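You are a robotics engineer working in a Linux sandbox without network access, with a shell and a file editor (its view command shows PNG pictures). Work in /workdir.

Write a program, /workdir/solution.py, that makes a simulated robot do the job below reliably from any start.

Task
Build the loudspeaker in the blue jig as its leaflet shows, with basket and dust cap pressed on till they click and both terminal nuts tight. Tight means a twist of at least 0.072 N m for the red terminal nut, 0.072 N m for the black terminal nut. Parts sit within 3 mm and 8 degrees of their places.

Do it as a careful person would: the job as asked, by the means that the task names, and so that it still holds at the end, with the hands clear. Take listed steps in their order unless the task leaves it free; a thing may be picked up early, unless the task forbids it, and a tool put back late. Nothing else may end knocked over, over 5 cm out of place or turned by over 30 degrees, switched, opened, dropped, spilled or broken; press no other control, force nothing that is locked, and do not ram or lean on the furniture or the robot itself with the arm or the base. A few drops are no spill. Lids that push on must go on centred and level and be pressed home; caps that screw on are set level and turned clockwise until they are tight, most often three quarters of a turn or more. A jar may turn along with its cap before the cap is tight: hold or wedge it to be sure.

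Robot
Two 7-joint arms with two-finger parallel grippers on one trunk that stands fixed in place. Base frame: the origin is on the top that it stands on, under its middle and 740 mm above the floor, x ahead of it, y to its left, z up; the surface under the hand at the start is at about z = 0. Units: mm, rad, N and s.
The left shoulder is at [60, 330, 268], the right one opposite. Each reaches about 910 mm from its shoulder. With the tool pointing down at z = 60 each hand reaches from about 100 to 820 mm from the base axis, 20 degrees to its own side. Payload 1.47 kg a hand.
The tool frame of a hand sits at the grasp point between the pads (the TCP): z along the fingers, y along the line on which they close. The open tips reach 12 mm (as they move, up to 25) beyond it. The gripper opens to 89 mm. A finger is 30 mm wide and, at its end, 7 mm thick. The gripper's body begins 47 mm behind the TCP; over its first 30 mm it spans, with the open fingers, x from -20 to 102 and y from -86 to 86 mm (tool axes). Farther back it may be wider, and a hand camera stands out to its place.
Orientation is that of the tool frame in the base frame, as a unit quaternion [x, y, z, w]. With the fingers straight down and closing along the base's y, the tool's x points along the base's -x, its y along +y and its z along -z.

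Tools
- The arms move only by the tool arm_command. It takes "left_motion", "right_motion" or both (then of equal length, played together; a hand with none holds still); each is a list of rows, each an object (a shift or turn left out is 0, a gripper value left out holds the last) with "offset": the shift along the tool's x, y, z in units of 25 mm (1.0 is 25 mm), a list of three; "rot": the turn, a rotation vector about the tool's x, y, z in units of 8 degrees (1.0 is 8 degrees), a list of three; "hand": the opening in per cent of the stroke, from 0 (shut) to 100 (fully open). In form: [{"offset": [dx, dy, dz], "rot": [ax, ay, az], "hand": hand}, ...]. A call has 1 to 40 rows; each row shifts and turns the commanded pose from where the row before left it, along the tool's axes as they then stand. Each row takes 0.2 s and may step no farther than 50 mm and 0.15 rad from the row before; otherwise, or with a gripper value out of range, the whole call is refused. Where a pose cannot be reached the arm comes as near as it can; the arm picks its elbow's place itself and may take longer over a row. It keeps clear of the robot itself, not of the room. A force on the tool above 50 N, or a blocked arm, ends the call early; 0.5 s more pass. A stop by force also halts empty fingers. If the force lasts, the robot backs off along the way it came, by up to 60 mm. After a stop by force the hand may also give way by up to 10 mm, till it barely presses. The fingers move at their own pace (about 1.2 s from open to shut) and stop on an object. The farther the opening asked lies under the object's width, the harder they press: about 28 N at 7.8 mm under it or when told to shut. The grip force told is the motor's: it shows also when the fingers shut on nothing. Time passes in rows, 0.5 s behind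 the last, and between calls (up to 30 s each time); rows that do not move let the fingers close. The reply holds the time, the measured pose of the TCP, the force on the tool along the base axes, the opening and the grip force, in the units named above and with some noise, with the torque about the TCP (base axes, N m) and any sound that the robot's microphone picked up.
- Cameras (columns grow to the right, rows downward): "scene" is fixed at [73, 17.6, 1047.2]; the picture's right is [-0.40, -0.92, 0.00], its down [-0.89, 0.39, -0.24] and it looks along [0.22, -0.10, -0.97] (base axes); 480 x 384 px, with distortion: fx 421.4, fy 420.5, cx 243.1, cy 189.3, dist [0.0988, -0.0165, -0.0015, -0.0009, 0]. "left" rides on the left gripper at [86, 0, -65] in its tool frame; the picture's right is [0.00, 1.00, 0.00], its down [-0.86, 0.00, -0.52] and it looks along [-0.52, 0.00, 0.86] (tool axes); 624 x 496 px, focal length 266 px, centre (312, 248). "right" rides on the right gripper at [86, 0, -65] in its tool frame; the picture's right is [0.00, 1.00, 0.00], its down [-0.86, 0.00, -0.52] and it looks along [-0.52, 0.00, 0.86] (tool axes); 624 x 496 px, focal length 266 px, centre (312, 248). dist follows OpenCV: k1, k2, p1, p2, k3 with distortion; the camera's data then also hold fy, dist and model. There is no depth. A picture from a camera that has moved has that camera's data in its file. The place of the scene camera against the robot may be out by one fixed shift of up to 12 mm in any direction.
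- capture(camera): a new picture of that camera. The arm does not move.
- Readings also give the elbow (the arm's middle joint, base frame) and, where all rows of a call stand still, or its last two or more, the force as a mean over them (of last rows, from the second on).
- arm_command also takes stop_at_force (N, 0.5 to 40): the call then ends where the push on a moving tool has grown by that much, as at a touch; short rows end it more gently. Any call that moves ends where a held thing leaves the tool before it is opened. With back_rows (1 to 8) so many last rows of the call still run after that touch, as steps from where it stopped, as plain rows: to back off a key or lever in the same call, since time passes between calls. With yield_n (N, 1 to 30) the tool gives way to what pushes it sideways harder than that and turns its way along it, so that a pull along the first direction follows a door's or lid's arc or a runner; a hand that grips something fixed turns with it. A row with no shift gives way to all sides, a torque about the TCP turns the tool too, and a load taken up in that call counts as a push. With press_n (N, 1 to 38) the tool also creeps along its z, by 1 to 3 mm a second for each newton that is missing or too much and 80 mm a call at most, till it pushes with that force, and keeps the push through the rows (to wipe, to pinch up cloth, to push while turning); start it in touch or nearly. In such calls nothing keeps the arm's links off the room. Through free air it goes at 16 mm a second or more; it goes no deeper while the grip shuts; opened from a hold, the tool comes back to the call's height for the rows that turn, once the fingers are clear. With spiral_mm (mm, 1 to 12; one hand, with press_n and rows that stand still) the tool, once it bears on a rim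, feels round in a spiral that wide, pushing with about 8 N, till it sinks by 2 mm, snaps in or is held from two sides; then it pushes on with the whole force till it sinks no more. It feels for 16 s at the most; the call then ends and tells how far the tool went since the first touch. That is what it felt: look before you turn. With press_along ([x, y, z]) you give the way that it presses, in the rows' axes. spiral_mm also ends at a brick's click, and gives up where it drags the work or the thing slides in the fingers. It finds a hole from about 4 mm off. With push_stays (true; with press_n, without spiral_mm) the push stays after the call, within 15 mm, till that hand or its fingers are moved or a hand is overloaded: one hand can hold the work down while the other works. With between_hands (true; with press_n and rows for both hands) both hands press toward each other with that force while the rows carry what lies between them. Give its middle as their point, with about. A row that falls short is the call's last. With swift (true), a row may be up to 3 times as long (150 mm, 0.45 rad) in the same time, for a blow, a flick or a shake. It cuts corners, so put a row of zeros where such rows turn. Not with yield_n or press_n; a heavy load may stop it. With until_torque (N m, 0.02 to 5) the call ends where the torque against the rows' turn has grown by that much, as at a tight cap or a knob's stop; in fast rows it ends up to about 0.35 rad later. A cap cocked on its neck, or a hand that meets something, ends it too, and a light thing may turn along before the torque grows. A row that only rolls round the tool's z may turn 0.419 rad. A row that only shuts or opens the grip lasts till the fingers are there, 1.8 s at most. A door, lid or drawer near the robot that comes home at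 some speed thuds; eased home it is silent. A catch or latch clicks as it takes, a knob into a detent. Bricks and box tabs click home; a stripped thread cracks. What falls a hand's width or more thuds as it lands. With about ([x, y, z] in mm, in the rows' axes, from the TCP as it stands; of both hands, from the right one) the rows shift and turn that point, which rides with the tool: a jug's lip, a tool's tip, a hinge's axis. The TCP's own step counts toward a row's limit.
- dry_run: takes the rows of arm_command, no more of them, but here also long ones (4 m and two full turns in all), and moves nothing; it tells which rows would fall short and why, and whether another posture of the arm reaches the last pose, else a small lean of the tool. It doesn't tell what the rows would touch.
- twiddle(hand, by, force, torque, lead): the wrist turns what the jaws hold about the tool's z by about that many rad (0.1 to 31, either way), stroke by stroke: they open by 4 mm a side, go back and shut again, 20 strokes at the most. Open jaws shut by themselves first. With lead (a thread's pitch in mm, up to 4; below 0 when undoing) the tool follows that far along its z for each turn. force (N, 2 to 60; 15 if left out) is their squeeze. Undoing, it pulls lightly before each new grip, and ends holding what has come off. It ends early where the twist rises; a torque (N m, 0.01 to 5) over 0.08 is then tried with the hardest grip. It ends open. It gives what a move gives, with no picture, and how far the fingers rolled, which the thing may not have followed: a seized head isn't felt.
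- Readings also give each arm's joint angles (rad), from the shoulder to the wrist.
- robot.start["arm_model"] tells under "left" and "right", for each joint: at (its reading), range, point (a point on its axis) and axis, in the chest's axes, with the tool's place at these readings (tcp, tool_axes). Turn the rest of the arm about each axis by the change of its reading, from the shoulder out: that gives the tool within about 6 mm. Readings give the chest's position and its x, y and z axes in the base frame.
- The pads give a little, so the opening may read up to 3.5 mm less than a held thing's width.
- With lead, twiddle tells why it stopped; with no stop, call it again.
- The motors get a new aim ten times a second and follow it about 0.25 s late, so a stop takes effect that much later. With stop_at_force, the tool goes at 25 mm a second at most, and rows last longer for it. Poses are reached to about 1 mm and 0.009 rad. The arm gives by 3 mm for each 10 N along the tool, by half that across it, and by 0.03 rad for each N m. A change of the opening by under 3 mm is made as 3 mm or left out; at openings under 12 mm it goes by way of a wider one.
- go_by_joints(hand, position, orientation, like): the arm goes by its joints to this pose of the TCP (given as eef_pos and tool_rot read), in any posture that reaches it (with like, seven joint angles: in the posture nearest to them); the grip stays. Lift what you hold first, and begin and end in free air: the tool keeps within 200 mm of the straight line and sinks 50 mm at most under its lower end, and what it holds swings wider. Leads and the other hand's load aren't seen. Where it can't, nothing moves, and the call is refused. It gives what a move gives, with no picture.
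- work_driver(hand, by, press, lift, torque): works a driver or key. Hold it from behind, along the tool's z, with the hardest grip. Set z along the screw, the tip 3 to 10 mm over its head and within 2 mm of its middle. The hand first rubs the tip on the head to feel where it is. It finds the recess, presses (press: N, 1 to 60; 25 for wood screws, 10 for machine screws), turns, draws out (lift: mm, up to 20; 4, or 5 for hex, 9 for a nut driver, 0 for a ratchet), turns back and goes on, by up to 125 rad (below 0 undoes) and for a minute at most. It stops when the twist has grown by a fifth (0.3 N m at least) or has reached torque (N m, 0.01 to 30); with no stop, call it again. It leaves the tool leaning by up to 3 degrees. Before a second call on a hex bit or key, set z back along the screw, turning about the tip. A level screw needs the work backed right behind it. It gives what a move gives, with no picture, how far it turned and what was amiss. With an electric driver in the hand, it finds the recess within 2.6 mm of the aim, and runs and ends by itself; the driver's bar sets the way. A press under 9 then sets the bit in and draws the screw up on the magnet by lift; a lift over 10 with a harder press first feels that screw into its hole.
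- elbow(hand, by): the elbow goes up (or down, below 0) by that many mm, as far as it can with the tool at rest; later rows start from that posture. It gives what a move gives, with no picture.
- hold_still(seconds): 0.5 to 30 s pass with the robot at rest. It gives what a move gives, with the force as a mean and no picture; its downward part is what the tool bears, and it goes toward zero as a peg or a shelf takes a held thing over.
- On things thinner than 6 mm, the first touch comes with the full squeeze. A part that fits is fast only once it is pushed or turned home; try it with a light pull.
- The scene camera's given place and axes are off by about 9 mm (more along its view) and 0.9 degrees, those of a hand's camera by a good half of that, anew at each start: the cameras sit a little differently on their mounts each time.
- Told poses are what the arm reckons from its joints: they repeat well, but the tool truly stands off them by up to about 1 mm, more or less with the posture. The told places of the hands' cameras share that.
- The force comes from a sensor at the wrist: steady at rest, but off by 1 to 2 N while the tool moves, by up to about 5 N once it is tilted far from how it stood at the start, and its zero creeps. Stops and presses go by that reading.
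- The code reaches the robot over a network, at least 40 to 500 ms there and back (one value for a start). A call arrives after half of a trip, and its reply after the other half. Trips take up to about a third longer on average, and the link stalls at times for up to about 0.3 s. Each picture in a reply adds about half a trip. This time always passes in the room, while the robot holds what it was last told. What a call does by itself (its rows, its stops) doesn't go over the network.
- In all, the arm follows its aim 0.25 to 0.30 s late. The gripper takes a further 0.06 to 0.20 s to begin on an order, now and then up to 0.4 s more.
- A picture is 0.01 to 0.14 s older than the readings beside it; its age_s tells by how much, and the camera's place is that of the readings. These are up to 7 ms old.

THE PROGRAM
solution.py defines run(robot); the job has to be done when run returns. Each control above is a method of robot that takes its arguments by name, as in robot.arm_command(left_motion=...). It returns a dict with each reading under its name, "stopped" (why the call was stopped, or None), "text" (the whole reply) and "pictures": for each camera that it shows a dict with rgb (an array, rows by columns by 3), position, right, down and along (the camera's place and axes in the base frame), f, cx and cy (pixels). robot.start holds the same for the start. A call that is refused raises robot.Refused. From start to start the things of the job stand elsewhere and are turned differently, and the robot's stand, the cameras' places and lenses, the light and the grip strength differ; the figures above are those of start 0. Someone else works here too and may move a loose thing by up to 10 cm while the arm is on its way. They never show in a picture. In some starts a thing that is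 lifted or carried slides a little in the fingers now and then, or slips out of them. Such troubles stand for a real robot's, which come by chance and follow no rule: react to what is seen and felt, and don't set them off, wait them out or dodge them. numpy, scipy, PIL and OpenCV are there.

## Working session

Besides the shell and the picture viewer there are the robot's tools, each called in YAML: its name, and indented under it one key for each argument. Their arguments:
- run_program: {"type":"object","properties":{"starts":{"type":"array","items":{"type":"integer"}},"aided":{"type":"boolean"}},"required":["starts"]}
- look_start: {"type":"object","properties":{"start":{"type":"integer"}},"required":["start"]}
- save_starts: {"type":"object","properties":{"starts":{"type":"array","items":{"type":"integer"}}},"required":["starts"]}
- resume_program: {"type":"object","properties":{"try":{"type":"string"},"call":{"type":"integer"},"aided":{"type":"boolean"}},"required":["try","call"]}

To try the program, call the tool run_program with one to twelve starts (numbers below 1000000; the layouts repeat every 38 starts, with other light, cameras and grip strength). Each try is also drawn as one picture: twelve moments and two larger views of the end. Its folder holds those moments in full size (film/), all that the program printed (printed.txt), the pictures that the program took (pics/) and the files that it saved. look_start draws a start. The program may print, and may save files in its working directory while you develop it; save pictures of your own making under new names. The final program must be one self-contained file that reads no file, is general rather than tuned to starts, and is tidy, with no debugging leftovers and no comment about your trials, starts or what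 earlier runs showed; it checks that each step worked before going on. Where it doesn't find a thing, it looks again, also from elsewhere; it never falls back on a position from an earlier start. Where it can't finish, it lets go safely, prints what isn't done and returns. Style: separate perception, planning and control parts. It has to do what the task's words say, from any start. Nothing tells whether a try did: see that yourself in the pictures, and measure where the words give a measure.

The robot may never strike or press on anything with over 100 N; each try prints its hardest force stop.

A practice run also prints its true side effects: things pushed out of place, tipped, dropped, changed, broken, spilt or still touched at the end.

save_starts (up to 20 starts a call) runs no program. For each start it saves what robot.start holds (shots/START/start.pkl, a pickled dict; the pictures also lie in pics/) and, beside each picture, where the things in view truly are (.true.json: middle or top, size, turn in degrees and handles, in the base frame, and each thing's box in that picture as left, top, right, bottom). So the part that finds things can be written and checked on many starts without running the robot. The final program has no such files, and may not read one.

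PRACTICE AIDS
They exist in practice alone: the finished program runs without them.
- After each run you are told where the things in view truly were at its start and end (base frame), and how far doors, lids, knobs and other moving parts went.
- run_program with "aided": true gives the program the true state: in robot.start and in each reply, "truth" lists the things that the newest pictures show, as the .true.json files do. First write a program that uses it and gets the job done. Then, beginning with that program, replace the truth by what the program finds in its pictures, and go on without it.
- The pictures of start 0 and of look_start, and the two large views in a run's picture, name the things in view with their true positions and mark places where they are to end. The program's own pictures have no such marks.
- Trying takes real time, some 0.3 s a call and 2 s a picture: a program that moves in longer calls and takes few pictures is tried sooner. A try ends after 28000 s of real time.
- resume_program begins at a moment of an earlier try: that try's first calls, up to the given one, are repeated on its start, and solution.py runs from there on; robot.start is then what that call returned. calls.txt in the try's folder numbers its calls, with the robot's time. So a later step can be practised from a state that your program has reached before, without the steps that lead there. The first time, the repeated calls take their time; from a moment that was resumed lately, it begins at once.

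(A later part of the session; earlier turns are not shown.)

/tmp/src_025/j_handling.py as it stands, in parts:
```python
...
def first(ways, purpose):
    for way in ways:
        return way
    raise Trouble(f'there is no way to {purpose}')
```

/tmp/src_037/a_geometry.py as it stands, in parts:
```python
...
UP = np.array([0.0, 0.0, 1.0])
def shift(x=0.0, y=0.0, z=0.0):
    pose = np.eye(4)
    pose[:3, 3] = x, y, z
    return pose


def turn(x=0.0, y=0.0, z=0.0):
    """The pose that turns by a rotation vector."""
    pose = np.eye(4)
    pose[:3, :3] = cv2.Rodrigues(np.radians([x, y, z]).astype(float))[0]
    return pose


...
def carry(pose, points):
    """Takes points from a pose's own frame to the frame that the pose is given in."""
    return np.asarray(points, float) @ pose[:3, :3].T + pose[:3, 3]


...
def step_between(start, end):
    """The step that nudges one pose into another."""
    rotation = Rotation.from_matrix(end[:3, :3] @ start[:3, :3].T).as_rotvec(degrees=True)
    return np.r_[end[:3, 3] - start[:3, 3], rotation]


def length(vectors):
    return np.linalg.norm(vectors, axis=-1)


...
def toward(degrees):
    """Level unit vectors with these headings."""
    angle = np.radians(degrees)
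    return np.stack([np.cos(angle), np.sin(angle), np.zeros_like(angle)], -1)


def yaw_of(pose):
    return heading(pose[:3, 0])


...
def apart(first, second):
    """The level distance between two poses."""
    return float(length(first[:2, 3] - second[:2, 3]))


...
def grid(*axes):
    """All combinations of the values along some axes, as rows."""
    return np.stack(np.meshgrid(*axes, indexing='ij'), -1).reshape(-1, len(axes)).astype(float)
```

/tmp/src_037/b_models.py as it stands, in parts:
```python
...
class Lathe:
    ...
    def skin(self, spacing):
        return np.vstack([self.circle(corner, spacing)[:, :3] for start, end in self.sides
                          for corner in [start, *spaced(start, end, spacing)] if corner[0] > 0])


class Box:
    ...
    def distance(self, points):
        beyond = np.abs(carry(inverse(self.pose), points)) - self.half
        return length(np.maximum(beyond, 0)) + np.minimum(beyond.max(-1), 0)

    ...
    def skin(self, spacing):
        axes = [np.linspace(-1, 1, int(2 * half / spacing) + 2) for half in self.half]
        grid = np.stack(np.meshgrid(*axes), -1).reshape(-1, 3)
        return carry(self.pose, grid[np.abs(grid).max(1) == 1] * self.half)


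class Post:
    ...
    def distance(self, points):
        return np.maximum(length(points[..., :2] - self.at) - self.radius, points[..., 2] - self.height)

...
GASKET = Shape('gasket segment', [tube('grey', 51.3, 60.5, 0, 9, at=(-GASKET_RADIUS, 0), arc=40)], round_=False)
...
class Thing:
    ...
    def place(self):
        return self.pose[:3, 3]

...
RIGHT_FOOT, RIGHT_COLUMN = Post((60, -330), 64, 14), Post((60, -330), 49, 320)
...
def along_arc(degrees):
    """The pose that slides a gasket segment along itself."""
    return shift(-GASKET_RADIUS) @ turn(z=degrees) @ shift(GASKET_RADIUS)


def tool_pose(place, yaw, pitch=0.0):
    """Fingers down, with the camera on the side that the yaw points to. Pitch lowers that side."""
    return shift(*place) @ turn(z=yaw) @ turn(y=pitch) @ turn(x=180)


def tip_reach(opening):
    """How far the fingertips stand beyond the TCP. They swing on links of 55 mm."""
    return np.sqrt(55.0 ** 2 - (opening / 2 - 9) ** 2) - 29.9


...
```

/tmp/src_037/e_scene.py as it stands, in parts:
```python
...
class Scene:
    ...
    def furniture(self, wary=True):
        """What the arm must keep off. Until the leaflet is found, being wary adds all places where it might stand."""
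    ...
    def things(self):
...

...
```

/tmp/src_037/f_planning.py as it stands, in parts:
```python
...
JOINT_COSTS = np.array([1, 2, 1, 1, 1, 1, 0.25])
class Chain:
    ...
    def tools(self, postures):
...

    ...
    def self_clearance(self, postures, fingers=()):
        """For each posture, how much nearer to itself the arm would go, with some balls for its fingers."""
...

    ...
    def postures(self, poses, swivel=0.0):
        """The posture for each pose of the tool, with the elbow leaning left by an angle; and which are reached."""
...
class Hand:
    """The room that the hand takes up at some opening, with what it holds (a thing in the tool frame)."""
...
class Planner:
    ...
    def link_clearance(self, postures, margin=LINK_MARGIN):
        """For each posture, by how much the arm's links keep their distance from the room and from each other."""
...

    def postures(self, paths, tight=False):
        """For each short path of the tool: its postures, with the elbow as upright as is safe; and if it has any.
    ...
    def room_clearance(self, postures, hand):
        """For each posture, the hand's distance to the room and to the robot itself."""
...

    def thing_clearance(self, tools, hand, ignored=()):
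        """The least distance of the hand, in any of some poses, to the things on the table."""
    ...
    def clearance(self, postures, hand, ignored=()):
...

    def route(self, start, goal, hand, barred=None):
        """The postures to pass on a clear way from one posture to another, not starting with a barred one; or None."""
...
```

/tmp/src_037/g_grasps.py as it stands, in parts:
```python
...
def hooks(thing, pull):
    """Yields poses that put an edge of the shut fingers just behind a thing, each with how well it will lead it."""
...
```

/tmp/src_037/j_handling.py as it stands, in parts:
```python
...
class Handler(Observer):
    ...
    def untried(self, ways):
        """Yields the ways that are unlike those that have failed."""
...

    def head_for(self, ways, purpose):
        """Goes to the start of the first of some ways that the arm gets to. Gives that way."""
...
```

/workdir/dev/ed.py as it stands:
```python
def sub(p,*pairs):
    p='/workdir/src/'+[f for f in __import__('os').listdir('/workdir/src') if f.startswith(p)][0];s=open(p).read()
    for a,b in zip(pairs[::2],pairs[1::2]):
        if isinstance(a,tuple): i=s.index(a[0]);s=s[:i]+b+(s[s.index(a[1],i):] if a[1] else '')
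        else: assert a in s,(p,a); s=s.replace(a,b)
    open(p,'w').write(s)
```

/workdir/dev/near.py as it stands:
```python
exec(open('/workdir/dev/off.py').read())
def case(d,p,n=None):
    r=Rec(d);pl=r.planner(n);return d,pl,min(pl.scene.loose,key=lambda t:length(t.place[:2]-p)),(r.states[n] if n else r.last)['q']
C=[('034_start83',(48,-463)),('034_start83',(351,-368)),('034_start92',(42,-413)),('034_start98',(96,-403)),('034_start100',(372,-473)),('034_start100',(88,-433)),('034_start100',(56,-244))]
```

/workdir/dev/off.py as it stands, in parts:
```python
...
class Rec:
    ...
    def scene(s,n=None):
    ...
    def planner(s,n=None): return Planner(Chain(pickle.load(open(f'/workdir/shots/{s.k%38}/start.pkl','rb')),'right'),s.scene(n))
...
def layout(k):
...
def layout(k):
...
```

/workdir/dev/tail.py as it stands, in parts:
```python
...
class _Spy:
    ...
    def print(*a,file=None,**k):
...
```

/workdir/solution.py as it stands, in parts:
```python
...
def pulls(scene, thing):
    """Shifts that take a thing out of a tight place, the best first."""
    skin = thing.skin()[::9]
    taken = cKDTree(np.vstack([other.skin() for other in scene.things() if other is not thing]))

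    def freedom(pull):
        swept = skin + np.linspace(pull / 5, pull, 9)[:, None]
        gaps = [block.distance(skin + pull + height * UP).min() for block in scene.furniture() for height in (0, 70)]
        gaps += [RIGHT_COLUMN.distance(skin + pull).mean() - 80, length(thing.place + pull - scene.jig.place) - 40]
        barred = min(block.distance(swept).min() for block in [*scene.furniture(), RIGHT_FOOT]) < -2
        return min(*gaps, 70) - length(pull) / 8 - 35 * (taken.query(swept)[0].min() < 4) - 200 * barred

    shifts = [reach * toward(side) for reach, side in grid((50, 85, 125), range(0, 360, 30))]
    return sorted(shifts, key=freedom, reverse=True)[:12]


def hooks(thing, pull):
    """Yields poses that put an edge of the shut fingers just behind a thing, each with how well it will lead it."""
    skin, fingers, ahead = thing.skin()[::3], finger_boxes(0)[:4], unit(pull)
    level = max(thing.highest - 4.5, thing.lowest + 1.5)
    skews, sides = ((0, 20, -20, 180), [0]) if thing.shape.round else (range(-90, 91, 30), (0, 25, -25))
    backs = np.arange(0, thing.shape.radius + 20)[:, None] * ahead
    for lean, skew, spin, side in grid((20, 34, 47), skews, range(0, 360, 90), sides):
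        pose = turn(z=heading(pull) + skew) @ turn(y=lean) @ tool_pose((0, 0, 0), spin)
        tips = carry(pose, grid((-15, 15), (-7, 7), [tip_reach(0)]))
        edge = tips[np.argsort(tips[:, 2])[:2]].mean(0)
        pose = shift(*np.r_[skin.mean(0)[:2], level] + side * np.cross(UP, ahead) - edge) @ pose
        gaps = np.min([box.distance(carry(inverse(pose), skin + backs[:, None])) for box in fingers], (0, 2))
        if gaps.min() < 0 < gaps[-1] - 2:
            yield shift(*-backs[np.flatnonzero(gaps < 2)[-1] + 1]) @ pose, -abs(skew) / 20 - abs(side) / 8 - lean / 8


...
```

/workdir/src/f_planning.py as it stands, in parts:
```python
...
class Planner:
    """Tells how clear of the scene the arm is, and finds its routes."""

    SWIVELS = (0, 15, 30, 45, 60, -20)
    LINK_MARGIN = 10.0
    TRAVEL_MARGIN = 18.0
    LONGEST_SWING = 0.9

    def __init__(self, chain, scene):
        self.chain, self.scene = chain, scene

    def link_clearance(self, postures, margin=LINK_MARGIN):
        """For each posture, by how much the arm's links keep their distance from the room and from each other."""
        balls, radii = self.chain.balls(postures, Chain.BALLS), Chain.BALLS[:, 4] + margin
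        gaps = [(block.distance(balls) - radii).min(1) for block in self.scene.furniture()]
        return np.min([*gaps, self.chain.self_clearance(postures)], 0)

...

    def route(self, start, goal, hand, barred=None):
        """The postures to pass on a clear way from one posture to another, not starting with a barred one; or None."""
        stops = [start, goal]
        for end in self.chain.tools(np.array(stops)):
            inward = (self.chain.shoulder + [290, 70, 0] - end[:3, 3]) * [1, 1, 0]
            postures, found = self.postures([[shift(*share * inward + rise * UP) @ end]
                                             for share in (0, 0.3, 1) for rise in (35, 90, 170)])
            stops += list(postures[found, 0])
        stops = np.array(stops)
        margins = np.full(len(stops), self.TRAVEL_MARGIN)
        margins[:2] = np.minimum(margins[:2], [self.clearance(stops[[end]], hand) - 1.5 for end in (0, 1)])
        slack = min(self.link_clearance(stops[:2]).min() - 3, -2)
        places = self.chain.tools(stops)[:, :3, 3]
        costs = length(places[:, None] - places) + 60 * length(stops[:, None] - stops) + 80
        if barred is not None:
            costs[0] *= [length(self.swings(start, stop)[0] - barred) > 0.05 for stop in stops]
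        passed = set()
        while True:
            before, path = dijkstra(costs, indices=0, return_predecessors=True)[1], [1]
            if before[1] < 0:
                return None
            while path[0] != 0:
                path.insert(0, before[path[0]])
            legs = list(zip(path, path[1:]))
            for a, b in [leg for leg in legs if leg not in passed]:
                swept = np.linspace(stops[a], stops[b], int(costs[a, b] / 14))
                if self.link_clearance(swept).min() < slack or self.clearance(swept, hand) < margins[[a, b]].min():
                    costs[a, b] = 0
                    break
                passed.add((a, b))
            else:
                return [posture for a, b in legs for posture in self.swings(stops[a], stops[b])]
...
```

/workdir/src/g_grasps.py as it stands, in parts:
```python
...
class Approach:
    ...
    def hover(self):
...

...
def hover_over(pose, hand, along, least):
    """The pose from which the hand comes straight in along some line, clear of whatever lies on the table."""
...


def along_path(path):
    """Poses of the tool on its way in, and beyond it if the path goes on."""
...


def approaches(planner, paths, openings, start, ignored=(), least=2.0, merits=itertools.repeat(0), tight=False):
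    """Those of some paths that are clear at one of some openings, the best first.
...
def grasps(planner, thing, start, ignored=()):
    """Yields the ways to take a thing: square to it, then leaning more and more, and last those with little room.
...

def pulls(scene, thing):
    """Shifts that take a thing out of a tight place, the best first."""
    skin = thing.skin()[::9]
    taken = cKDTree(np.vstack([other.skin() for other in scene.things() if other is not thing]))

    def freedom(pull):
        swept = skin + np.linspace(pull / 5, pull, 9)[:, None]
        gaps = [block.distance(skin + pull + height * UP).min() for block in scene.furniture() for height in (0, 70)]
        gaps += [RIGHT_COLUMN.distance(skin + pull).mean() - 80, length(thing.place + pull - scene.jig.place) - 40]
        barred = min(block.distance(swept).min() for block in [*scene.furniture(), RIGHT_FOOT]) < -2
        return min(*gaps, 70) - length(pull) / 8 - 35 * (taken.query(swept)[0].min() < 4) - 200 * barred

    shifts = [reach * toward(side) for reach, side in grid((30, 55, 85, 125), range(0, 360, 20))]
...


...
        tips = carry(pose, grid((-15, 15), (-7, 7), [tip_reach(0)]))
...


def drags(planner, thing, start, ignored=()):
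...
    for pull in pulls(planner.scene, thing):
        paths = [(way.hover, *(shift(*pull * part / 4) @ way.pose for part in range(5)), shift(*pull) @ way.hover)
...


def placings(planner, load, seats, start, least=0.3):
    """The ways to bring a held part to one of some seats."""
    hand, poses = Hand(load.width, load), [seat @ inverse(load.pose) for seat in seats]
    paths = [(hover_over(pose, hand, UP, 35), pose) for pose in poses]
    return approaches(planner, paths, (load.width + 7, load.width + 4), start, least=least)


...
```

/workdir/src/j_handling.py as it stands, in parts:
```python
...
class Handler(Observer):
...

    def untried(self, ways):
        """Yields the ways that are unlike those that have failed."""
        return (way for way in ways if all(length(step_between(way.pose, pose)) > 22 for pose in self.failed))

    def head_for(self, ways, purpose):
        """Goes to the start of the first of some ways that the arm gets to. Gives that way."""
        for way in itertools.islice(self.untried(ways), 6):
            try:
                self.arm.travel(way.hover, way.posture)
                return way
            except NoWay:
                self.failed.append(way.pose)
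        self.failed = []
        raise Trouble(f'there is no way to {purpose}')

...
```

```bash
cd /workdir && cat src/k_*.py; cat dev/tail.py; cat pr lg
```

```text
# ======================================================================================
# Control: the job
# ======================================================================================

ATTEMPTS = 12
HARDEST_PRESS = 42.0
TIGHT = 0.13
NUT_PITCH = 0.8


class Builder(Handler):
    """Builds the loudspeaker with the right hand."""

    def __init__(self, robot):
        super().__init__(robot)
        self.done = set()

    def inspect(self, step, heights):
        """Checks that a part sits on its seat, at one of some heights above it. Measures it and the basket anew."""
        scene, thing = self.scene, self.scene.built[step]
        views = [self.look()]
        for _ in range(3):
            views += self.look_at(thing, [view.eye for view in views])
            for basket in [part for part in scene.built.values() if part.shape is BASKET and part is not thing]:
                fitted, support = refine(basket, views, scene.around(basket), 3, 1, 1)
                basket.pose = levelled(fitted, basket.place[2]) if support > GOOD_MATCH else basket.pose
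                print('  basket', step_between(scene.jig.pose, fitted.pose).round(1), round(support, 2))  # DEV
            for seat in [shift(z=height) @ seat_of(scene, step) for height in heights]:
                guess = Thing(step.shape, seat)
                fitted, support = refine(guess, views, scene.around(thing), 3, 2, 2, (5, 3, 2, 1.5, 1.5))
                print('  built', thing.shape, step_between(seat, fitted.pose).round(1), round(support, 2), sits(fitted, seat))  # DEV
                NOTE('built', fitted, views, scene.around(thing))  # DEV
                if support > (FAINT_MATCH if step.shape is DUST_CAP else GOOD_MATCH) and sits(fitted, seat):
                    thing.pose = levelled(fitted, fitted.place[2] if step.shape in NUTS.values() else seat[2, 3])
                    return True
        return False

    def confirm(self, step, heights, fast=False):
        """Makes sure that a part sits on its seat. If it does not, it counts as loose again, unless it is fast."""
        if not self.inspect(step, heights) and not fast:
            self.done.discard(step)
            self.lose(self.scene.built.pop(step))
            raise Trouble(f'the {step.shape} does not sit right')

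    def fit(self, step):
        """Brings a part to its seat, unless it has fallen into it."""
        scene, seat = self.scene, shift(z=step.proud) @ seat_of(self.scene, step)
        goal = Thing(step.shape, seat)
        in_the_way = [thing for thing in scene.overhanging(goal, seat[2, 3] - 4) if thing.shape is not step.shape]
        self.clear_away(in_the_way, [goal])
        thing, self.arm.heard = self.search(step.shape), ''
        if sits(thing, shift(z=step.rest) @ seat_of(scene, step)):
            scene.loose.remove(thing)
        else:
            self.place(thing, step, seat)
        scene.built[step] = goal

    def place(self, thing, step, seat):
        """Puts a part on its seat. If its grip does not suit or it has slid, it is set down and taken anew."""
        seats = [shift(z=1.5) @ seat @ spin for spin in (ALL_ROUND if step.shape.round else ALL_ROUND[:1])]

        def ways_for(load, least=0.3):
            return placings(self.planner, load, seats, self.arm.posture, least)

        for limit in (0.9, 1.0, 1.1, 1.2, 1.4, 1.6):
            if self.take(thing, ways_for):
                way = self.head_for(ways_for(self.scene.load, -0.5), f'fit the {step.shape}')
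                if not self.load_has_slid(limit):
                    self.arm.heard = ''
                    self.insert(step, shift(z=-1.5) @ way.pose)
                    self.release(way)
                    return
                print(f'The {step.shape} has slid in the fingers.')
            self.set_aside()
            thing = self.search(step.shape)
        raise Trouble(f'no grip suits the {step.shape}')

    def insert(self, step, pose):
        """Lowers the hand to a pose. If the part catches on an edge, feels round for the way in.

        Off the middle, a push would tip the work. There the hand tries spots round about with a light touch.
        A part that clicks, or that draws the work up with it, is on its seat even if the hand stands too high.
        """
        arm, end = self.arm, shift(z=0.2 if step.shape is GASKET else -1.5) @ pose
        arm.glide(shift(z=step.mouth + 5) @ pose, stop_at_force=TOUCH)
        zero = arm.reading('contact_force')
        for side in [0 * UP] * 2 + ([] if step.central else list(1.2 * toward(np.arange(0.0, 360, 60)))):
            arm.line(shift(*side[:2], arm.aim[2, 3] - end[2, 3] + 2) @ end)
            threaded = step.shape in NUTS.values() and (zero - arm.reading('contact_force'))[2] > 1.2
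            arm.line(shift(*side) @ end, 1.5, stop_at_force=TOUCH if step.central else 3)
            print('  seat', step_between(pose, arm.pose).round(1), arm.reading('contact_force'), bool(arm.reply['stopped']), threaded)  # DEV
            self.feel_load()
            if arm.pose[2, 3] - pose[2, 3] < 1.4 or threaded or clicked(arm.heard):
                return
        if step.central:
            arm.play([{}] * 2, press_n=6, spiral_mm=4)
            print('  spiral', step_between(pose, arm.pose).round(1), arm.reading('contact_force'))  # DEV
        if arm.pose[2, 3] - pose[2, 3] > 2.5 and not clicked(arm.heard):
            raise Trouble(f'the {step.shape} does not go in')

    def press_home(self, thing):
        """Presses on a part with the fingertips, straight down and ever harder, until it clicks.

        The load spreads open fingers a little. The opening asked follows that, or they would jerk back.
        """
        arm, (opening, height) = self.arm, PRESS_SPOTS[thing.shape]
        yaws = heading(thing.place - self.planner.chain.shoulder) + np.array([0, 25, -25, 180])
        arm.set_opening(opening)
        ways = reaches_down(self.planner, thing.place + (height + 4) * UP, yaws, opening, arm.posture, [thing])
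        pose = shift(z=self.overreach) @ self.head_for(ways, f'press on the {thing.shape}').pose
        arm.glide(pose, stop_at_force=TOUCH)
        zero = arm.reading('contact_force')
        arm.line(shift(z=-5) @ arm.aim, 0.25)
        for _ in range(25):
            force = arm.reading('contact_force') - zero
            print('  press', step_between(pose, arm.pose).round(1)[:3], force.round(1), arm.opening, arm.heard)  # DEV
            if clicked(arm.heard) or force[2] > HARDEST_PRESS:
                break
            sideways = 0.7 * (pose - arm.pose)[:3, 3] + 0.1 * force
            arm.line(shift(*sideways[:2], -1.5) @ arm.aim, 0.5, opening and arm.opening)
        arm.line(pose, 3, opening and (opening + arm.opening) / 2)
        arm.rise(30)
        if not clicked(arm.heard):
            raise Trouble(f'the {thing.shape} did not click')

    def screw_down(self, step):
        """Runs a nut down its stud stroke by stroke, and tightens it."""
        arm, nut, grip = self.arm, self.scene.built[step], GRIPS[step.shape][0]
        seat = seat_of(self.scene, step)[:3, 3]
        tips = np.r_[(seat + nut.place)[:2] / 2, seat[2] + grip.height]
        ways = reaches_down(self.planner, tips, range(0, 360, 15), grip.width + 7, arm.posture, [nut], 1.0)
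        arm.set_opening(grip.width + 7)
        way = self.head_for(sorted(ways, key=lambda way: way.posture[6]), f'turn the {nut.shape}')
        sweep = min(270.0, np.degrees(self.planner.chain.high[6] - way.posture[6]) - 5)
        stroke = [{'rot': [0, 0, sweep / 30 / 8], 'offset': [0, 0, 1.0 / 30 / 25]}] * 30
        snug = False
        for count in range(20):
            arm.glide(shift(z=max(nut.place[2] - seat[2], 0) + self.overreach) @ way.pose, stop_at_force=TOUCH)
            arm.set_opening(0)
            if abs(arm.opening - grip.width) > 3:
                raise Trouble(f'the fingers missed the {nut.shape}')
            tight = snug and self.tighten()
            snug = not snug and arm.play(stroke, until_torque=0.06, **({'press_n': 3} if count % 10 == 0 else {}))
            print('  stroke', round(sweep), step_between(way.pose, arm.pose).round(1), arm.reading('contact_force'), arm.reading('torque')[2], bool(snug), arm.heard)  # DEV
            nut.pose = shift(z=-NUT_PITCH * sweep / 360) @ nut.pose
            arm.set_opening(grip.width + 4.5)
            arm.rise(14)
            if tight:
                return
            arm.set_opening(way.opening)
            arm.swing(way.hover, way.posture)
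        raise Trouble(f'the {nut.shape} does not get tight')

    def tighten(self):
        """Turns the held nut on in small steps, until the wrist at rest feels that it is tight. Tells if it is."""
        arm = self.arm
        twists = [arm.reading('torque')[2]]
        while len(twists) < 24 and min(twists[-2:]) < TIGHT:
            arm.line(arm.aim @ turn(z=3))
            twists.append(arm.reading('torque')[2])
        print('  twists', np.array(twists))  # DEV
        return min(twists[-2:]) >= TIGHT

    def do(self, step):
        """Carries out a step, or what is left of it."""
        print('  ---', step.shape, self.arm.reply['t'], self.robot.n)  # DEV
        if step not in self.scene.built:
            self.fit(step)
            self.confirm(step, [0 if clicked(self.arm.heard) else step.rest], fast=clicked(self.arm.heard))
        elif step.shape is not BASKET:
            self.confirm(step, {step.rest, step.rest / 2, 0})
        if step.shape in PRESS_SPOTS:
            self.press_home(self.scene.built[step])
        elif step.shape in NUTS.values():
            self.screw_down(step)
        if not step.rest or self.inspect(step, [0]):
            self.done.add(step)

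    def check_over(self):
        """Looks at the finished work, and fits anew any gasket segment that has moved since it was laid."""
        for step in [step for step in STEPS[:-1] if step.shape is GASKET]:
            self.persist(self.do, step)
        self.done -= {step for step in STEPS if step.shape is BASKET and not self.inspect(step, [0])}

    def persist(self, action, *arguments):
        """Tries an action several times, and puts things in order between the tries."""
        for attempt in range(ATTEMPTS):
            try:
                if attempt:
                    self.empty_hand()
                if self.lost:
                    self.find_lost()
                return action(*arguments)
            except (Trouble, ValueError, IndexError, cv2.error) as trouble:
                print(f'Trouble: {trouble}.')
                if not isinstance(trouble, Trouble): print(_tb.format_exc())  # DEV
                if 'was not found' in str(trouble) and attempt > 3: break  # DEV
        raise Trouble('too many tries failed')

    def empty_hand(self):
        """Sets down what the hand still holds, or notes that it has dropped it, and lifts the hand."""
        arm, scene = self.arm, self.scene
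        if self.holds():
            arm.back_out()
            self.set_aside()
            return
        if scene.load:
            self.lose(Thing(scene.load.shape, arm.pose @ scene.load.pose))
        elif arm.reading('finger_force') > 5:
            arm.set_opening(arm.opening + 5)
        scene.load = None
        arm.back_out()

    def withdraw(self):
        self.empty_hand()
        self.arm.travel(tool_pose(self.scene.jig.place * [0, 1, 0] + [340, 0, 260], 0))


def clicked(sounds):
    return bool(re.search('snap|click', sounds))


def run(robot):
    builder = Builder(robot)
    try:
        builder.park_left_arm()
        builder.explore()
        builder.persist(builder.feel_table)
        print('  prepared', builder.scene.missing(), round(builder.overreach, 1), builder.arm.bias.round(1), step_between(CAMERA_MOUNT, builder.camera.mount).round(1))  # DEV
        for step in STEPS:
            builder.persist(builder.do, step)
        builder.check_over()
    except Trouble as trouble:
        print(f'Giving up: {trouble}.')
    try:
        if builder.scene.jig:
            builder.persist(builder.withdraw)
    except Trouble:
        print('The hand could not be taken clear.')
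    not_done = [step.shape.name for step in STEPS if step not in builder.done]
    print('Not done: ' + ', '.join(not_done) if not_done else 'The loudspeaker is built.')


# ---- development wrapper
import pickle as _pk, time as _time, traceback as _tb
np.set_printoptions(suppress=True, linewidth=200)
_S=[];_N=[];_B=[]
def NOTE(tag,thing,views,others=()): _N.append((tag,thing.shape.name,thing.pose.copy(),[v.index for v in views],views[0].camera.mount.copy() if views else None,[(o.shape.name,o.pose.copy()) for o in others]))
_vi=Arm.view_in
def _view_in(self,reply):
    v=_vi(self,reply);p=dict(reply['pictures'][self.side],w=self.opening,tag='',truth=reply.get('truth'),call=self.robot.n);p['rgb']=cv2.imencode('.png',v.rgb)[1];v.index=len(_S);_S.append(p);return v
Arm.view_in=_view_in
_bi=Builder.__init__
def _init(self,robot): _bi(self,robot);_B.append(self)
Builder.__init__=_init
def _state(b):
    T=lambda t:t and (t.shape.name,t.pose.copy());s=b.scene
    return dict(wall=s.wall,jig=T(s.jig),leaflet=T(s.leaflet),loose=[T(t) for t in s.loose],built=[T(s.built.get(k)) for k in STEPS],load=T(b.scene.load),mount=b.camera.mount,hue=b.camera.table_hue,bias=b.arm.bias,over=b.overreach,q=b.arm.posture)
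def restore(b,st):
    SH={s.name:s for s in STOCK+[JIG,LEAFLET]};T=lambda t:t and Thing(SH[t[0]],t[1]);s=b.scene
    s.wall,s.jig,s.leaflet,s.loose,s.built=st['wall'],T(st['jig']),T(st['leaflet']),[T(t) for t in st['loose']],{k:T(t) for k,t in zip(STEPS,st['built']) if t}
    b.scene.load=st['load'] and Load(SH[st['load'][0]],st['load'][1],GRIPS[SH[st['load'][0]]][0].width);b.camera.mount=st['mount'];b.camera.table_hue=st['hue'];b.arm.bias=st['bias'];b.overreach=st['over']
class _Spy:
    def __init__(s,r): s.r=r;s.start=r.start;s.Refused=r.Refused;s.n=0;s.f=open('log.txt','w');s.states={}
    def __getattr__(s,name):
        def call(**k):
            if _B: s.states[s.n]=_state(_B[-1])
            a={x:(y if not x.endswith('motion') else (len(y),{p:np.round(q,3).tolist() for p,q in y[0].items()})) for x,y in k.items() if x not in('orientation',)}
            a={x:(np.round(y,2).tolist() if x in('position','like') else y) for x,y in a.items()}
            try: r=getattr(s.r,name)(**k)
            except s.Refused as e: print('REFUSED',name,a,e,file=s.f,flush=True);print('  REFUSED',name,e);raise
            s.n+=1;extra=[l for l in r['text'].split('\n') if not re.match(r'(left_|right_|chest|t:|picture)',l)]
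            print(s.n,name,a,'->',*[r.get(x) for x in('t','right_eef_pos','right_contact_force','right_torque','right_width','right_finger_force','right_joint angles')],extra,file=s.f,flush=True) if name!='capture' else print(s.n,'capture',len(_S),file=s.f)
            return r
        return call
_run=run;_print=print
def run(robot):
    global print
    spy=_Spy(robot)
    def print(*a,file=None,**k):
        if file is None:
            _print('#',*a,file=spy.f,flush=True)
            if str(a[0]).startswith('  '): return
        _print(*a,file=file,**k)
    try: (globals().get('experiment') or _run)(spy)
    finally:
        _pk.dump(dict(shots=_S,notes=_N,states=spy.states),open('rec.pkl','wb'));_print('cpu',round(_time.process_time()))
#!/bin/sh
grep '^#' /workdir/runs/$1*/log.txt | sed -E 's/^# +//; s/ +/ /g; s/\[ /[/g; s/-0\. /0 /g; s/([0-9])\. /\1 /g; s/ \]/]/g; s/-0\.\]/0]/g; s/ 0 0 0\]/]/g' | cut -c1-${2:-170}
#!/bin/sh
# lg RUN FROM TO : compact call log
sed -E "s/\"right joints allow[^\"]*\",? ?//; s/'right_motion': //; s/'hand': 'right', //; s/'like': \[[^]]*\]//; s/'rot': \[-?0.0, -?0.0, -?0.0\]//; s/; the commanded pose[^'\"]*//; s/ \(right hand\)//; s/the force on the tool changed by as much as was asked/force/; s/arm_command/ac/; s/go_by_joints/gj/; s/\[[-0-9., ]*\] (\[[^0-9-].*|\[\])$/\1/; s/'offset': //; s/, /,/g" /workdir/runs/$1*/log.txt | awk -v a=${2:-0} -v b=${3:-99999} '$1+0>0{n=$1} n>=a&&n<=b' | grep -v -e ' capture ' -e 'ac {(1,{})}' | cut -c1-${4:-220}
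```

```bash
cd /workdir && rm -rf /tmp/src_037 && cp -r src /tmp/src_037 && python - <<'EOF'
exec(open('/workdir/dev/ed.py').read())
sub('g_', ('def hooks(', 'def placings('), '''def perches(thing):
    """Yields poses that put an edge of the shut fingertips on top of a thing, each with how well it will lead it."""
    top = thing.skin()[thing.skin()[:, 2] > thing.highest - 0.6]
    along = [(thing.pose @ along_arc(angle))[:3, 3] for angle in (0, 18, -18, 34, -34)]
    for side, lean, spin in grid(range(0, 360, 20), (14, 26, 38, 50), range(0, 360, 45)):
        pose = turn(z=side) @ turn(y=lean) @ tool_pose((0, 0, 0), spin)
        tips = carry(pose, grid((-15, 15), (-7, 7), [tip_reach(0)]))
        edge = tips[tips[:, 2] < tips[:, 2].min() + 0.5].mean(0)
        across = [thing.middle + reach * toward(side) for reach in (-3, 3)[:1 + (thing.shape.radius > 20)]]
        for rank, spot in enumerate(along if thing.shape is GASKET else across):
            yield shift(*top[length((top - spot)[:, :2]).argmin()] - edge) @ pose, -rank - abs(lean - 26) / 8


def drags(planner, thing, start, ignored=()):
    """Yields the ways to draw a thing out of a tight place, with the fingertips on its top."""
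    hand, ignored = Hand(0), [thing, *ignored]
    poses, merits = zip(*perches(thing))
    paths = [(hover_over(pose, hand, -pose[:3, 2], 40), pose) for pose in poses]
    ways = approaches(planner, paths, [0], start, ignored, 1.0, merits, tight=True)[:80]
    for pull in pulls(planner.scene, thing):
        paths = [(way.hover, *(shift(*pull * part / 4) @ way.pose for part in range(5)), shift(*pull) @ way.hover)
                 for way in ways]
        yield from approaches(planner, paths, [0], start, ignored, 1.0, [way.merit for way in ways], tight=True)


''', "grid((50, 85, 125), range(0, 360, 30))]\n    return sorted(shifts, key=freedom, reverse=True)[:12]",
"grid((30, 55, 85, 125), range(0, 360, 20))]\n    return sorted([pull for pull in shifts if freedom(pull) > freedom(pull / 100) + 5], key=freedom, reverse=True)")
EOF
cat > /tmp/n.py <<'EOF'
exec(open('/workdir/dev/near.py').read())
import multiprocessing as mp
def job(c):
    out=[]
    if c[0]=='L':
        sc,pl=layout(c[1]);sc.wall+=2;t=min(sc.loose,key=lambda t:length(t.place[:2]-c[2]));q=np.array([-1.007,-0.581,0.627,2.297,0.335,1.346,2.601]);d=c[1]
        if t.shape.round: t.pose=shift(*t.place)
    else: d,pl,t,q=case(*c)
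    out.append(f'{d} {t.shape} {t.place.round()} wall {round(pl.scene.wall)}')
    def info(w):
        P=pl.postures([w.path],True)[0][0];return (pl.chain.self_clearance(P,Hand(w.opening).guards).min().round(1),pl.link_clearance(P).min().round(1),pl.room_clearance(P,Hand(w.opening)).min().round(1))
    t0=time.process_time();g=next(grasps(pl,t,q),None);t1=time.process_time()
    out.append(f'  grasp {g and (g.lean,g.width,np.array(info(g)),bool(pl.route(q,g.posture,Hand(g.opening))))} {t1-t0:.0f}s')
    D=list(itertools.islice(drags(pl,t,q),6));t2=time.process_time()
    for w in D[:2]: out.append(f'  drag {(w.path[-1]-w.hover)[:2,3].round()} tip {(carry(w.pose,(0,0,24))-t.place).round()} z {w.pose[:3,2]} {np.array(info(w))} route {bool(pl.route(q,w.posture,Hand(0)))} {t2-t1:.0f}s')
    if not D: out.append(f'  no drag {t2-t1:.0f}s')
    return '\n'.join(out)
L=[C[i] for i in (0,2,3,5,6)]+[('L',k,p) for k,p in [(28,(618,-374)),(22,(612,-524)),(0,(362,-466)),(9,(144,-499)),(10,(345,-773)),(16,(318,-571)),(31,(401,-467)),(31,(2,-74)),(33,(344,-576)),(5,(208,-431))]]
with mp.Pool(os.cpu_count()) as p:
    for s in p.imap(job,L): print(s,flush=True)
EOF
nproc; OMP_NUM_THREADS=1 OPENBLAS_NUM_THREADS=1 python /tmp/n.py
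```

```text
2
034_start83 gasket segment [  52. -458.   -0.] wall -544
  grasp (29, 10.5, array([9. , 1.9, 9. ]), False) 2s
  drag [-125.    0.] tip [ 9. -7. 21.] z [ 0.77 -0.   -0.64] [25.8 15.6 12.8] route False 7s
  drag [-125.    0.] tip [-7. -2. 21.] z [ 0.77 -0.   -0.64] [24.2 20.1 12.8] route False 7s
034_start92 gasket segment [  43. -418.   -0.] wall -592
  grasp None 3s
  drag [-96. -80.] tip [-28.   4.  15.] z [ 0.72 -0.26 -0.64] [6.6 7.9 3.9] route False 6s
  drag [-96. -80.] tip [-28.   5.  15.] z [ 0.77 -0.   -0.64] [ 9.1 15.   3.9] route False 6s
034_start98 black nut [  97. -403.    0.] wall -592
  grasp None 7s
  no drag 2s
034_start100 gasket segment [  87. -428.    0.] wall -489
  grasp None 3s
  drag [125.   0.] tip [21.  7. 21.] z [-0.72 -0.26 -0.64] [12.9  5.1 12.9] route True 6s
  drag [125.   0.] tip [23.  5. 21.] z [-0.77  0.   -0.64] [14.2  1.7 10.7] route True 6s
034_start100 gasket segment [  56. -251.    0.] wall -489
  grasp (34, 10.5, array([ 6.1, 20.2,  6.1]), False) 1s
  drag [ 62. 108.] tip [31.  1. 14.] z [-0.11 -0.61 -0.79] [ 8.1 30.   8.1] route True 9s
  drag [ 62. 108.] tip [28.  3. 14.] z [-0.47 -0.4  -0.79] [ 7.4 14.6  7.4] route True 9s
28 black nut [ 618. -374.    0.] wall -493
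  grasp None 9s
  no drag 2s
22 dust cap [ 612. -524.    0.] wall -593
  grasp (0, 30, array([276.5,   5. ,   9.8]), True) 0s
  no drag 2s
0 gasket segment [ 362. -466.    0.] wall -493
  grasp None 3s
  drag [42. 74.] tip [30. -9. 14.] z [-0.31 -0.53 -0.79] [163.6  12.8   1.8] route True 10s
  drag [42. 74.] tip [30. -9. 14.] z [-0.31 -0.53 -0.79] [163.7  12.8   1.8] route True 10s
9 gasket segment [ 144. -499.    0.] wall -543
  grasp None 3s
  drag [96. 80.] tip [-15.  19.  19.] z [-0.58 -0.21 -0.79] [59.7 13.  15.5] route True 8s
  drag [96. 80.] tip [-15.  19.  19.] z [-0.58 -0.21 -0.79] [18.1 13.  15.5] route True 8s
10 black collar [ 345. -773.    0.] wall -793
  grasp None 6s
  no drag 2s
16 red collar [ 318. -571.    0.] wall -593
  grasp (42, 15, array([77.8, 66.2,  4.7]), True) 3s
  drag [10. 54.] tip [-11.  -8.  20.] z [-0.38 -0.66 -0.64] [138.9  74.9   5.4] route True 2s
  drag [10. 54.] tip [ -8. -12.  20.] z [-0.13 -0.75 -0.64] [102.2  78.1   1.2] route True 2s
31 gasket segment [ 401. -467.    0.] wall -493
  grasp (29, 10.5, array([166.8,  13.1,   1.8]), True) 3s
  drag [15. 26.] tip [21.  0. 19.] z [ 0.11 -0.61 -0.79] [117.9  11.6  10.6] route True 10s
  drag [15. 26.] tip [11. -2. 16.] z [-0.08 -0.43 -0.9 ] [52.6 44.5  8.9] route True 10s
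31 black nut [  2. -74.   0.] wall -493
  grasp (12, 20.5, array([50.9, -1.2,  2.8]), False) 5s
  drag [ 10. -54.] tip [ 8.  2. 17.] z [ 0.58  0.21 -0.79] [23.1 11.5  6. ] route False 3s
  drag [ 10. -54.] tip [ 7.  2. 18.] z [ 0.72  0.26 -0.64] [22.2 22.2  6.4] route False 3s
33 gasket segment [ 344. -576.    0.] wall -593
  grasp (50, 77.8, array([117. ,  80.3,   7.4]), True) 2s
  drag [-10.  54.] tip [-38.   2.  19.] z [-0.11 -0.61 -0.79] [77.9 51.4  7.5] route True 10s
  drag [-10.  54.] tip [-32.   4.  21.] z [-0.13 -0.75 -0.64] [95.9 83.9  9.3] route True 10s
5 gasket segment [ 208. -431.    0.] wall -493
  grasp (50, 77.8, array([52. , 16.7,  5.6]), True) 2s
  drag [42. 35.] tip [-5. -2. 12.] z [-0.41 -0.15 -0.9 ] [22.2  7.5 16.1] route True 9s
  drag [42. 35.] tip [-18.  17.  16.] z [-0.44 -0.   -0.9 ] [22.   0.5 22. ] route True 9s
```

```bash
cd /workdir && cat > /tmp/n2.py <<'EOF'
exec(open('/workdir/dev/near.py').read())
Q0=np.array([-1.007,-0.581,0.627,2.297,0.335,1.346,2.601])
def get(c):
    if c[0]=='L':
        sc,pl=layout(c[1]);sc.wall+=2;t=min(sc.loose,key=lambda t:length(t.place[:2]-c[2]));q=Q0;d=c[1]
        if t.shape.round: t.pose=shift(*t.place)
        return d,pl,t,q
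    return case(*c)
if __name__=='__main__':
  for c in [C[3],('L',28,(618,-374)),('L',10,(345,-773))]:
    d,pl,t,q=get(c);print(d,t.shape,t.place.round(),'pulls',[p[:2].round() for p in pulls(pl.scene,t)[:4]],'near',[(o.shape,o.place[:2].round()) for o in pl.scene.loose if o is not t and apart(o.pose,t.pose)<130])
    hand=Hand(0);poses=[p for p,m in perches(t)];paths=[(hover_over(p,hand,-p[:3,2],40),p) for p in poses]
    P,ok=pl.postures(paths,True);P1,ok1=pl.postures([[p] for p in poses],True);print(' reached',ok.sum(),'pose only',ok1.sum())
    rc=np.array([pl.room_clearance(P1[i],hand).min() if ok1[i] else -99 for i in range(len(poses))]);G=grid(range(0, 360, 20), (14, 26, 38, 50), range(0, 360, 45))
    for i in np.argsort(-rc)[:5]:
        if ok1[i]: print('  ',G[i],rc[i].round(1),ok[i],pl.room_clearance(P[i],hand).round(1),pl.chain.self_clearance(P1[i],hand.guards).round(1),round(pl.thing_clearance(along_path(paths[i]),hand,[t]),1),P1[i][0])
  for c in [C[0],C[2],C[6],('L',31,(2,-74))]:
    d,pl,t,q=get(c);print(d,t.shape,t.place.round(),round(yaw_of(t.pose)),'q',q,pl.link_clearance(q[None]))
    for w in list(itertools.islice(grasps(pl,t,q),2))+list(itertools.islice(drags(pl,t,q),1)): print('   ',w.hover[:3,3].round(),w.hover[:3,2],w.posture)
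  print(pl.chain.low,pl.chain.high)
EOF
OMP_NUM_THREADS=1 OPENBLAS_NUM_THREADS=1 python /tmp/n2.py
```

```text
034_start98 black nut [  97. -403.    0.] pulls [array([  63., -108.]), array([ 96., -80.]), array([117., -43.]), array([ -22., -123.])] near [(gasket segment, array([ 221., -381.])), (gasket segment, array([ 160., -316.]))]
 reached 27 pose only 54
   [320.  50. 270.] -2.5 False [207.4 207.4] [-2.5] 100.0 [ 0.67  0.27 -1.4   2.84  0.16  1.15  1.29]
   [320.  50.  90.] -2.5 False [207.4 207.4] [-2.5] 51.8 [ 0.67  0.27 -1.4   2.84  0.16  1.15 -1.86]
   [340.  50. 270.] -3.0 True [27.1 -3. ] [-3.] 31.5 [-0.59  0.   -0.    2.88 -0.2   1.13  1.5 ]
   [340.  50.  90.] -3.0 True [50.9 -3. ] [-3.] 31.5 [-0.59  0.   -0.    2.88 -0.2   1.13 -1.64]
   [220.  50.  90.] -3.5 False [207.4 207.4] [-3.5] 100.0 [-2.04 -0.08  0.    2.98  0.34  1.1  -1.47]
28 black nut [ 618. -374.    0.] pulls [array([-28., -48.]), array([ 28., -48.]), array([-117.,  -43.]), array([-10., -54.])] near [(gasket segment, array([ 614., -462.]))]
 reached 230 pose only 254
   [200.  38. 270.] 2.5 False [107.9 107.9] [193.5] 100.0 [-0.07  0.45 -0.    2.14  1.84  0.26  2.53]
   [200.  50. 225.] 2.4 False [107.9 107.9] [204.3] 100.0 [ 0.95  0.89 -1.14  2.31  2.31  1.03 -2.89]
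   [200.  38.  45.] 1.3 False [107.9 107.9] [194.4] 100.0 [-0.05  0.45 -0.    2.13  1.82  0.25  0.21]
   [200.  38. 225.] 1.3 False [107.9 107.9] [194.4] 100.0 [-0.05  0.45 -0.    2.13  1.82  0.25 -2.93]
   [200.  50.  45.] -0.1 False [107.9 107.9] [211.1] 36.0 [ 0.41  0.5  -0.57  2.24  2.23  0.66 -0.07]
10 black collar [ 345. -773.    0.] pulls [array([10., 54.]), array([43., 74.]), array([15., 84.]), array([65., 55.])] near [(cone, array([ 328., -693.])), (gasket segment, array([ 329., -688.]))]
 reached 216 pose only 215
   [120.  50. 225.] 3.4 True [70.   3.4] [130.1] -17.0 [-0.94  0.61  0.    2.55  0.11 -0.88 -0.78]
   [ 60.  50. 315.] 3.4 True [70.   3.4] [200.2] -18.8 [-0.72  0.5   0.    2.12 -1.33  0.88  0.11]
   [120.  50.  45.] 3.4 True [70.   3.4] [130.1] -17.0 [-0.94  0.61  0.    2.55  0.11 -0.88  2.36]
   [ 60.  50. 135.] 3.4 True [70.   3.4] [225.9] -18.8 [ 0.07  0.72 -0.87  2.18 -0.82  0.48  2.99]
   [80. 50. 90.] 3.4 True [71.4  3.4] [183.1] -24.4 [-0.8   0.43  0.    2.26 -1.77  0.69 -2.16]
034_start83 gasket segment [  52. -458.   -0.] 66 q [-0.16 -0.81  0.17  2.61  0.03  1.47  1.48] [108.12]
    [ -35. -462.  117.] [ 0.48  0.07 -0.87] [-2.51 -0.56 -0.    2.88  0.24  1.28 -2.78]
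    [ -41. -463.  117.] [ 0.48  0.07 -0.87] [-2.52 -0.53 -0.    2.86  0.24  1.28 -2.79]
    [ -33. -465.  100.] [ 0.77 -0.   -0.64] [-2.68 -0.13 -0.    2.71  0.35  1.39  1.03]
034_start92 gasket segment [  43. -418.   -0.] -84 q [-0.28 -0.74 -0.01  2.68 -0.07  1.36  0.  ] [98.11]
    [ -79. -381.   97.] [ 0.72 -0.26 -0.64] [-1.92 -0.36 -1.3   2.7  -0.01  1.36 -1.12]
034_start100 gasket segment [  56. -251.    0.] -94 q [ 0.37 -0.03  0.18  1.75  0.12  1.4  -0.7 ] [53.52]
    [ -28. -200.  117.] [ 0.45 -0.33 -0.83] [ 2.32 -0.4   0.    2.78 -0.11  1.35 -0.13]
    [ -32. -197.  117.] [ 0.45 -0.33 -0.83] [ 2.32 -0.38  0.    2.76 -0.11  1.34 -0.13]
    [ 101. -176.  110.] [-0.11 -0.61 -0.79] [ 1.35 -0.27  0.    2.72 -0.03  1.36 -1.6 ]
31 black nut [  2. -74.   0.] 0 q [-1.01 -0.58  0.63  2.3   0.34  1.35  2.6 ] [22.53]
    [-22. -98. 116.] [ 0.15  0.15 -0.98] [ 2.49 -0.79 -0.5   2.98 -0.69  0.96 -1.38]
    [ -30. -106.  117.] [ 0.24  0.24 -0.94] [ 2.66 -0.81 -0.49  2.99 -0.83  1.06 -1.14]
    [-59. -97. 110.] [ 0.58  0.21 -0.79] [ 2.48 -0.24 -0.    2.71 -0.61  1.14 -2.18]
[-3.02 -1.99 -3.02 -0.02 -3.02 -1.63 -3.02] [3.02 2.03 3.02 3.13 3.02 3.08 3.02]
```

```bash
cd /workdir && python - <<'EOF'
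exec(open('/workdir/dev/ed.py').read())
sub('f_', ('    def route(self', '        margins = np.full'), '''    def route(self, start, goal, hand, barred=None):
        """The postures to pass on a clear way from one posture to another, not starting with a barred one; or None."""
        stops = [start, goal]
        for detours in self.detours(start, goal):
            stops += [stop for stop in detours if self.clearance(stop[None], hand) > 0]
            route = self.route_among(np.array(stops), hand, barred)
            if route:
                return route
        return None

    def detours(self, start, goal):
        """Yields lists of postures to go by: none, some above either end, and some in which the arm can turn round."""
        yield []
        ends = self.chain.tools(np.array([start, goal]))
        inward = (self.chain.shoulder + [290, 70, 0] - ends[:, :3, 3]) * [1, 1, 0]
        postures, found = self.postures([[shift(*share * way + rise * UP) @ end] for end, way in zip(ends, inward)
                                         for share, rise in grid((0, 0.3, 1), (35, 90, 170))])
        yield postures[found, 0]
        yield [np.r_[slew, bends, roll] for bends in (start[1:6], goal[1:6], *self.DRAWN_IN)
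               for slew, roll in grid((start[0], goal[0], 0), (start[6], goal[6]))]

    def route_among(self, stops, hand, barred):
        """The shortest clear route from the first of some postures to the second, by way of any others; or None."""
''', "    LONGEST_SWING = 0.9\n", "    LONGEST_SWING = 0.9\n    DRAWN_IN = (-0.4, 0, 2.75, 0, 0.9), (-1.1, 0, 2.6, 0, 1.65), (-0.9, 0, 1.6, 0, 2.4), (-0.3, 0, 0.6, 0, 0.6)\n",
"costs = length(places[:, None] - places) + 60 * length(stops[:, None] - stops) + 80", "costs = length(places[:, None] - places) + 60 * length(stops[:, None] - stops) + 80")
sub('g_', ('def pulls(', 'def drags('), '''def pulls(scene, thing):
    """Shifts that take a thing out of a tight place, the best first."""
    skin = thing.skin()[::9]
    taken = cKDTree(np.vstack([other.skin() for other in scene.things() if other is not thing]))

    def freedom(pull):
        swept = skin + np.linspace(pull / 5, pull, 9)[:, None]
        gaps = [block.distance(skin + pull + height * UP).min() for block in scene.furniture() for height in (0, 70)]
        gaps += [RIGHT_COLUMN.distance(skin + pull).mean() - 80, length(thing.place + pull - scene.jig.place) - 40,
                 2 * ((skin + pull)[:, 0].min() - scene.TABLE_BACK) - 80]
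        barred = min(block.distance(swept).min() for block in [*scene.furniture(), RIGHT_FOOT]) < -2
        return min(*gaps, 70) - length(pull) / 8 - 35 * (taken.query(swept)[0].min() < 4) - 200 * barred

    shifts = [reach * toward(side) for reach, side in [(0, 0.0), *grid((30, 55, 85, 125), range(0, 360, 20))]]
    return list(itertools.takewhile(np.any, sorted(shifts, key=freedom, reverse=True)))


def perches(thing):
    """Yields poses that put an edge of the shut fingertips on top of a thing, each with how well it will lead it."""
    top = thing.skin()[thing.skin()[:, 2] > thing.highest - 0.6]
    along = [(thing.pose @ along_arc(angle))[:3, 3] for angle in (0, 18, -18, 34, -34)]
    for side, lean, spin in grid(range(0, 360, 10), range(12, 63, 10), range(0, 360, 45)):
        pose = turn(z=side) @ turn(y=lean) @ tool_pose((0, 0, 0), spin)
        tips = carry(pose, grid((-15, 15), (-7, 7), [tip_reach(0)]))
        edge = tips[tips[:, 2] < tips[:, 2].min() + 0.5]
        across = [thing.middle + reach * toward(side) for reach in (-3, 5)]
        for rank, spot in enumerate(along if thing.shape is GASKET else across):
            point = top[length((top - spot)[:, :2]).argmin()]
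            yield shift(*point - edge.mean(0)) @ pose, len(edge) - 2 * rank ** 0.5 - abs(lean - 30) / 8


''')
sub('j_', ('    def untried(', '    def head_for('), '''    def untried(self, ways):
        """Yields the ways that are unlike those that have failed, and that the arm has a route to."""
        cut_off = []
        for way in ways:
            if (all(length(step_between(way.pose, pose)) > 22 for pose in self.failed)
                    and all(length((way.posture - posture) * JOINT_COSTS) > 0.7 for posture in cut_off)):
                if self.planner.route(self.arm.posture, way.posture, Hand(way.opening, self.scene.load)):
                    yield way
                else:
                    cut_off.append(way.posture)

''', 'untried(', 'open_ways(')
EOF
sed -i 's/bool(pl.route(q,g.posture,Hand(g.opening)))/len(pl.route(q,g.posture,Hand(g.opening)) or [])/; s/bool(pl.route(q,w.posture,Hand(0)))/len(pl.route(q,w.posture,Hand(0)) or [])/; s/for w in D\[:2\]/for w in D[:1]/' /tmp/n.py; OMP_NUM_THREADS=1 OPENBLAS_NUM_THREADS=1 python /tmp/n.py
```

```text
034_start83 gasket segment [  52. -458.   -0.] wall -544
  grasp (29, 10.5, array([9. , 1.9, 9. ]), 0) 2s
  drag [125.   0.] tip [  7. -10.  22.] z [-0.88  0.   -0.47] [24.6 11.9 19.8] route 2 20s
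034_start92 gasket segment [  43. -418.   -0.] wall -592
  grasp None 3s
  drag [  63. -108.] tip [-26.   5.  22.] z [ 0.88 -0.   -0.47] [6.6 7.  6.6] route 6 19s
034_start98 black nut [  97. -403.    0.] wall -592
  grasp None 7s
  drag [ 96. -80.] tip [ 1.  0. 18.] z [-0.78  0.14 -0.62] [ 0.  -5.6  0. ] route 2 8s
034_start100 gasket segment [  87. -428.    0.] wall -489
  grasp None 3s
  drag [125.   0.] tip [26.  4. 22.] z [-0.87 -0.15 -0.47] [16.   4.1 16. ] route 2 18s
034_start100 gasket segment [  56. -251.    0.] wall -489
  grasp (34, 10.5, array([ 6.1, 20.2,  6.1]), 8) 1s
  drag [ 63. 108.] tip [-34.   7.  14.] z [-0.43 -0.51 -0.74] [12.9 16.5 10.8] route 2 26s
28 black nut [ 618. -374.    0.] wall -493
  grasp None 10s
  drag [-42. -35.] tip [ 7. -1. 18.] z [ 0.78 -0.14 -0.62] [69.1 -5.8  5. ] route 4 9s
22 dust cap [ 612. -524.    0.] wall -593
  grasp (0, 30, array([276.5,   5. ,   9.8]), 2) 0s
  no drag 8s
0 gasket segment [ 362. -466.    0.] wall -493
  grasp None 3s
  drag [42. 74.] tip [29. -8. 14.] z [-0.43 -0.51 -0.74] [180.9  14.    2.4] route 3 26s
9 gasket segment [ 144. -499.    0.] wall -543
  grasp None 3s
  drag [96. 80.] tip [-14.  33.  17.] z [-0.53 -0.   -0.85] [19.3  6.9 19.3] route 2 21s
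10 black collar [ 345. -773.    0.] wall -793
  grasp None 6s
  no drag 9s
16 red collar [ 318. -571.    0.] wall -593
  grasp (42, 15, array([77.8, 66.2,  4.7]), 2) 3s
  drag [10. 54.] tip [-2. -4. 20.] z [-0.51 -0.6  -0.62] [160.6  68.5   6.3] route 2 9s
31 gasket segment [ 401. -467.    0.] wall -493
  grasp (29, 10.5, array([166.8,  13.1,   1.8]), 2) 2s
  drag [15. 26.] tip [37. 16. 18.] z [ 0.34 -0.41 -0.85] [19.6  7.3 11.6] route 3 25s
31 black nut [  2. -74.   0.] wall -493
  grasp (12, 20.5, array([50.9, -1.2,  2.8]), 9) 5s
  drag [ 65. -55.] tip [-6. -4. 24.] z [-0.74  0.27 -0.62] [31.4 21.1 11.3] route 2 14s
33 gasket segment [ 344. -576.    0.] wall -593
  grasp (50, 77.8, array([117. ,  80.3,   7.4]), 2) 2s
  drag [-10.  54.] tip [-30.   4.  21.] z [-0.   -0.79 -0.62] [73.5 73.5 11.1] route 2 23s
5 gasket segment [ 208. -431.    0.] wall -493
  grasp (50, 77.8, array([52. , 16.7,  5.6]), 4) 2s
  drag [42. 35.] tip [-4. -2. 13.] z [-0.46 -0.26 -0.85] [22.6 22.6 22.6] route 3 23s
```

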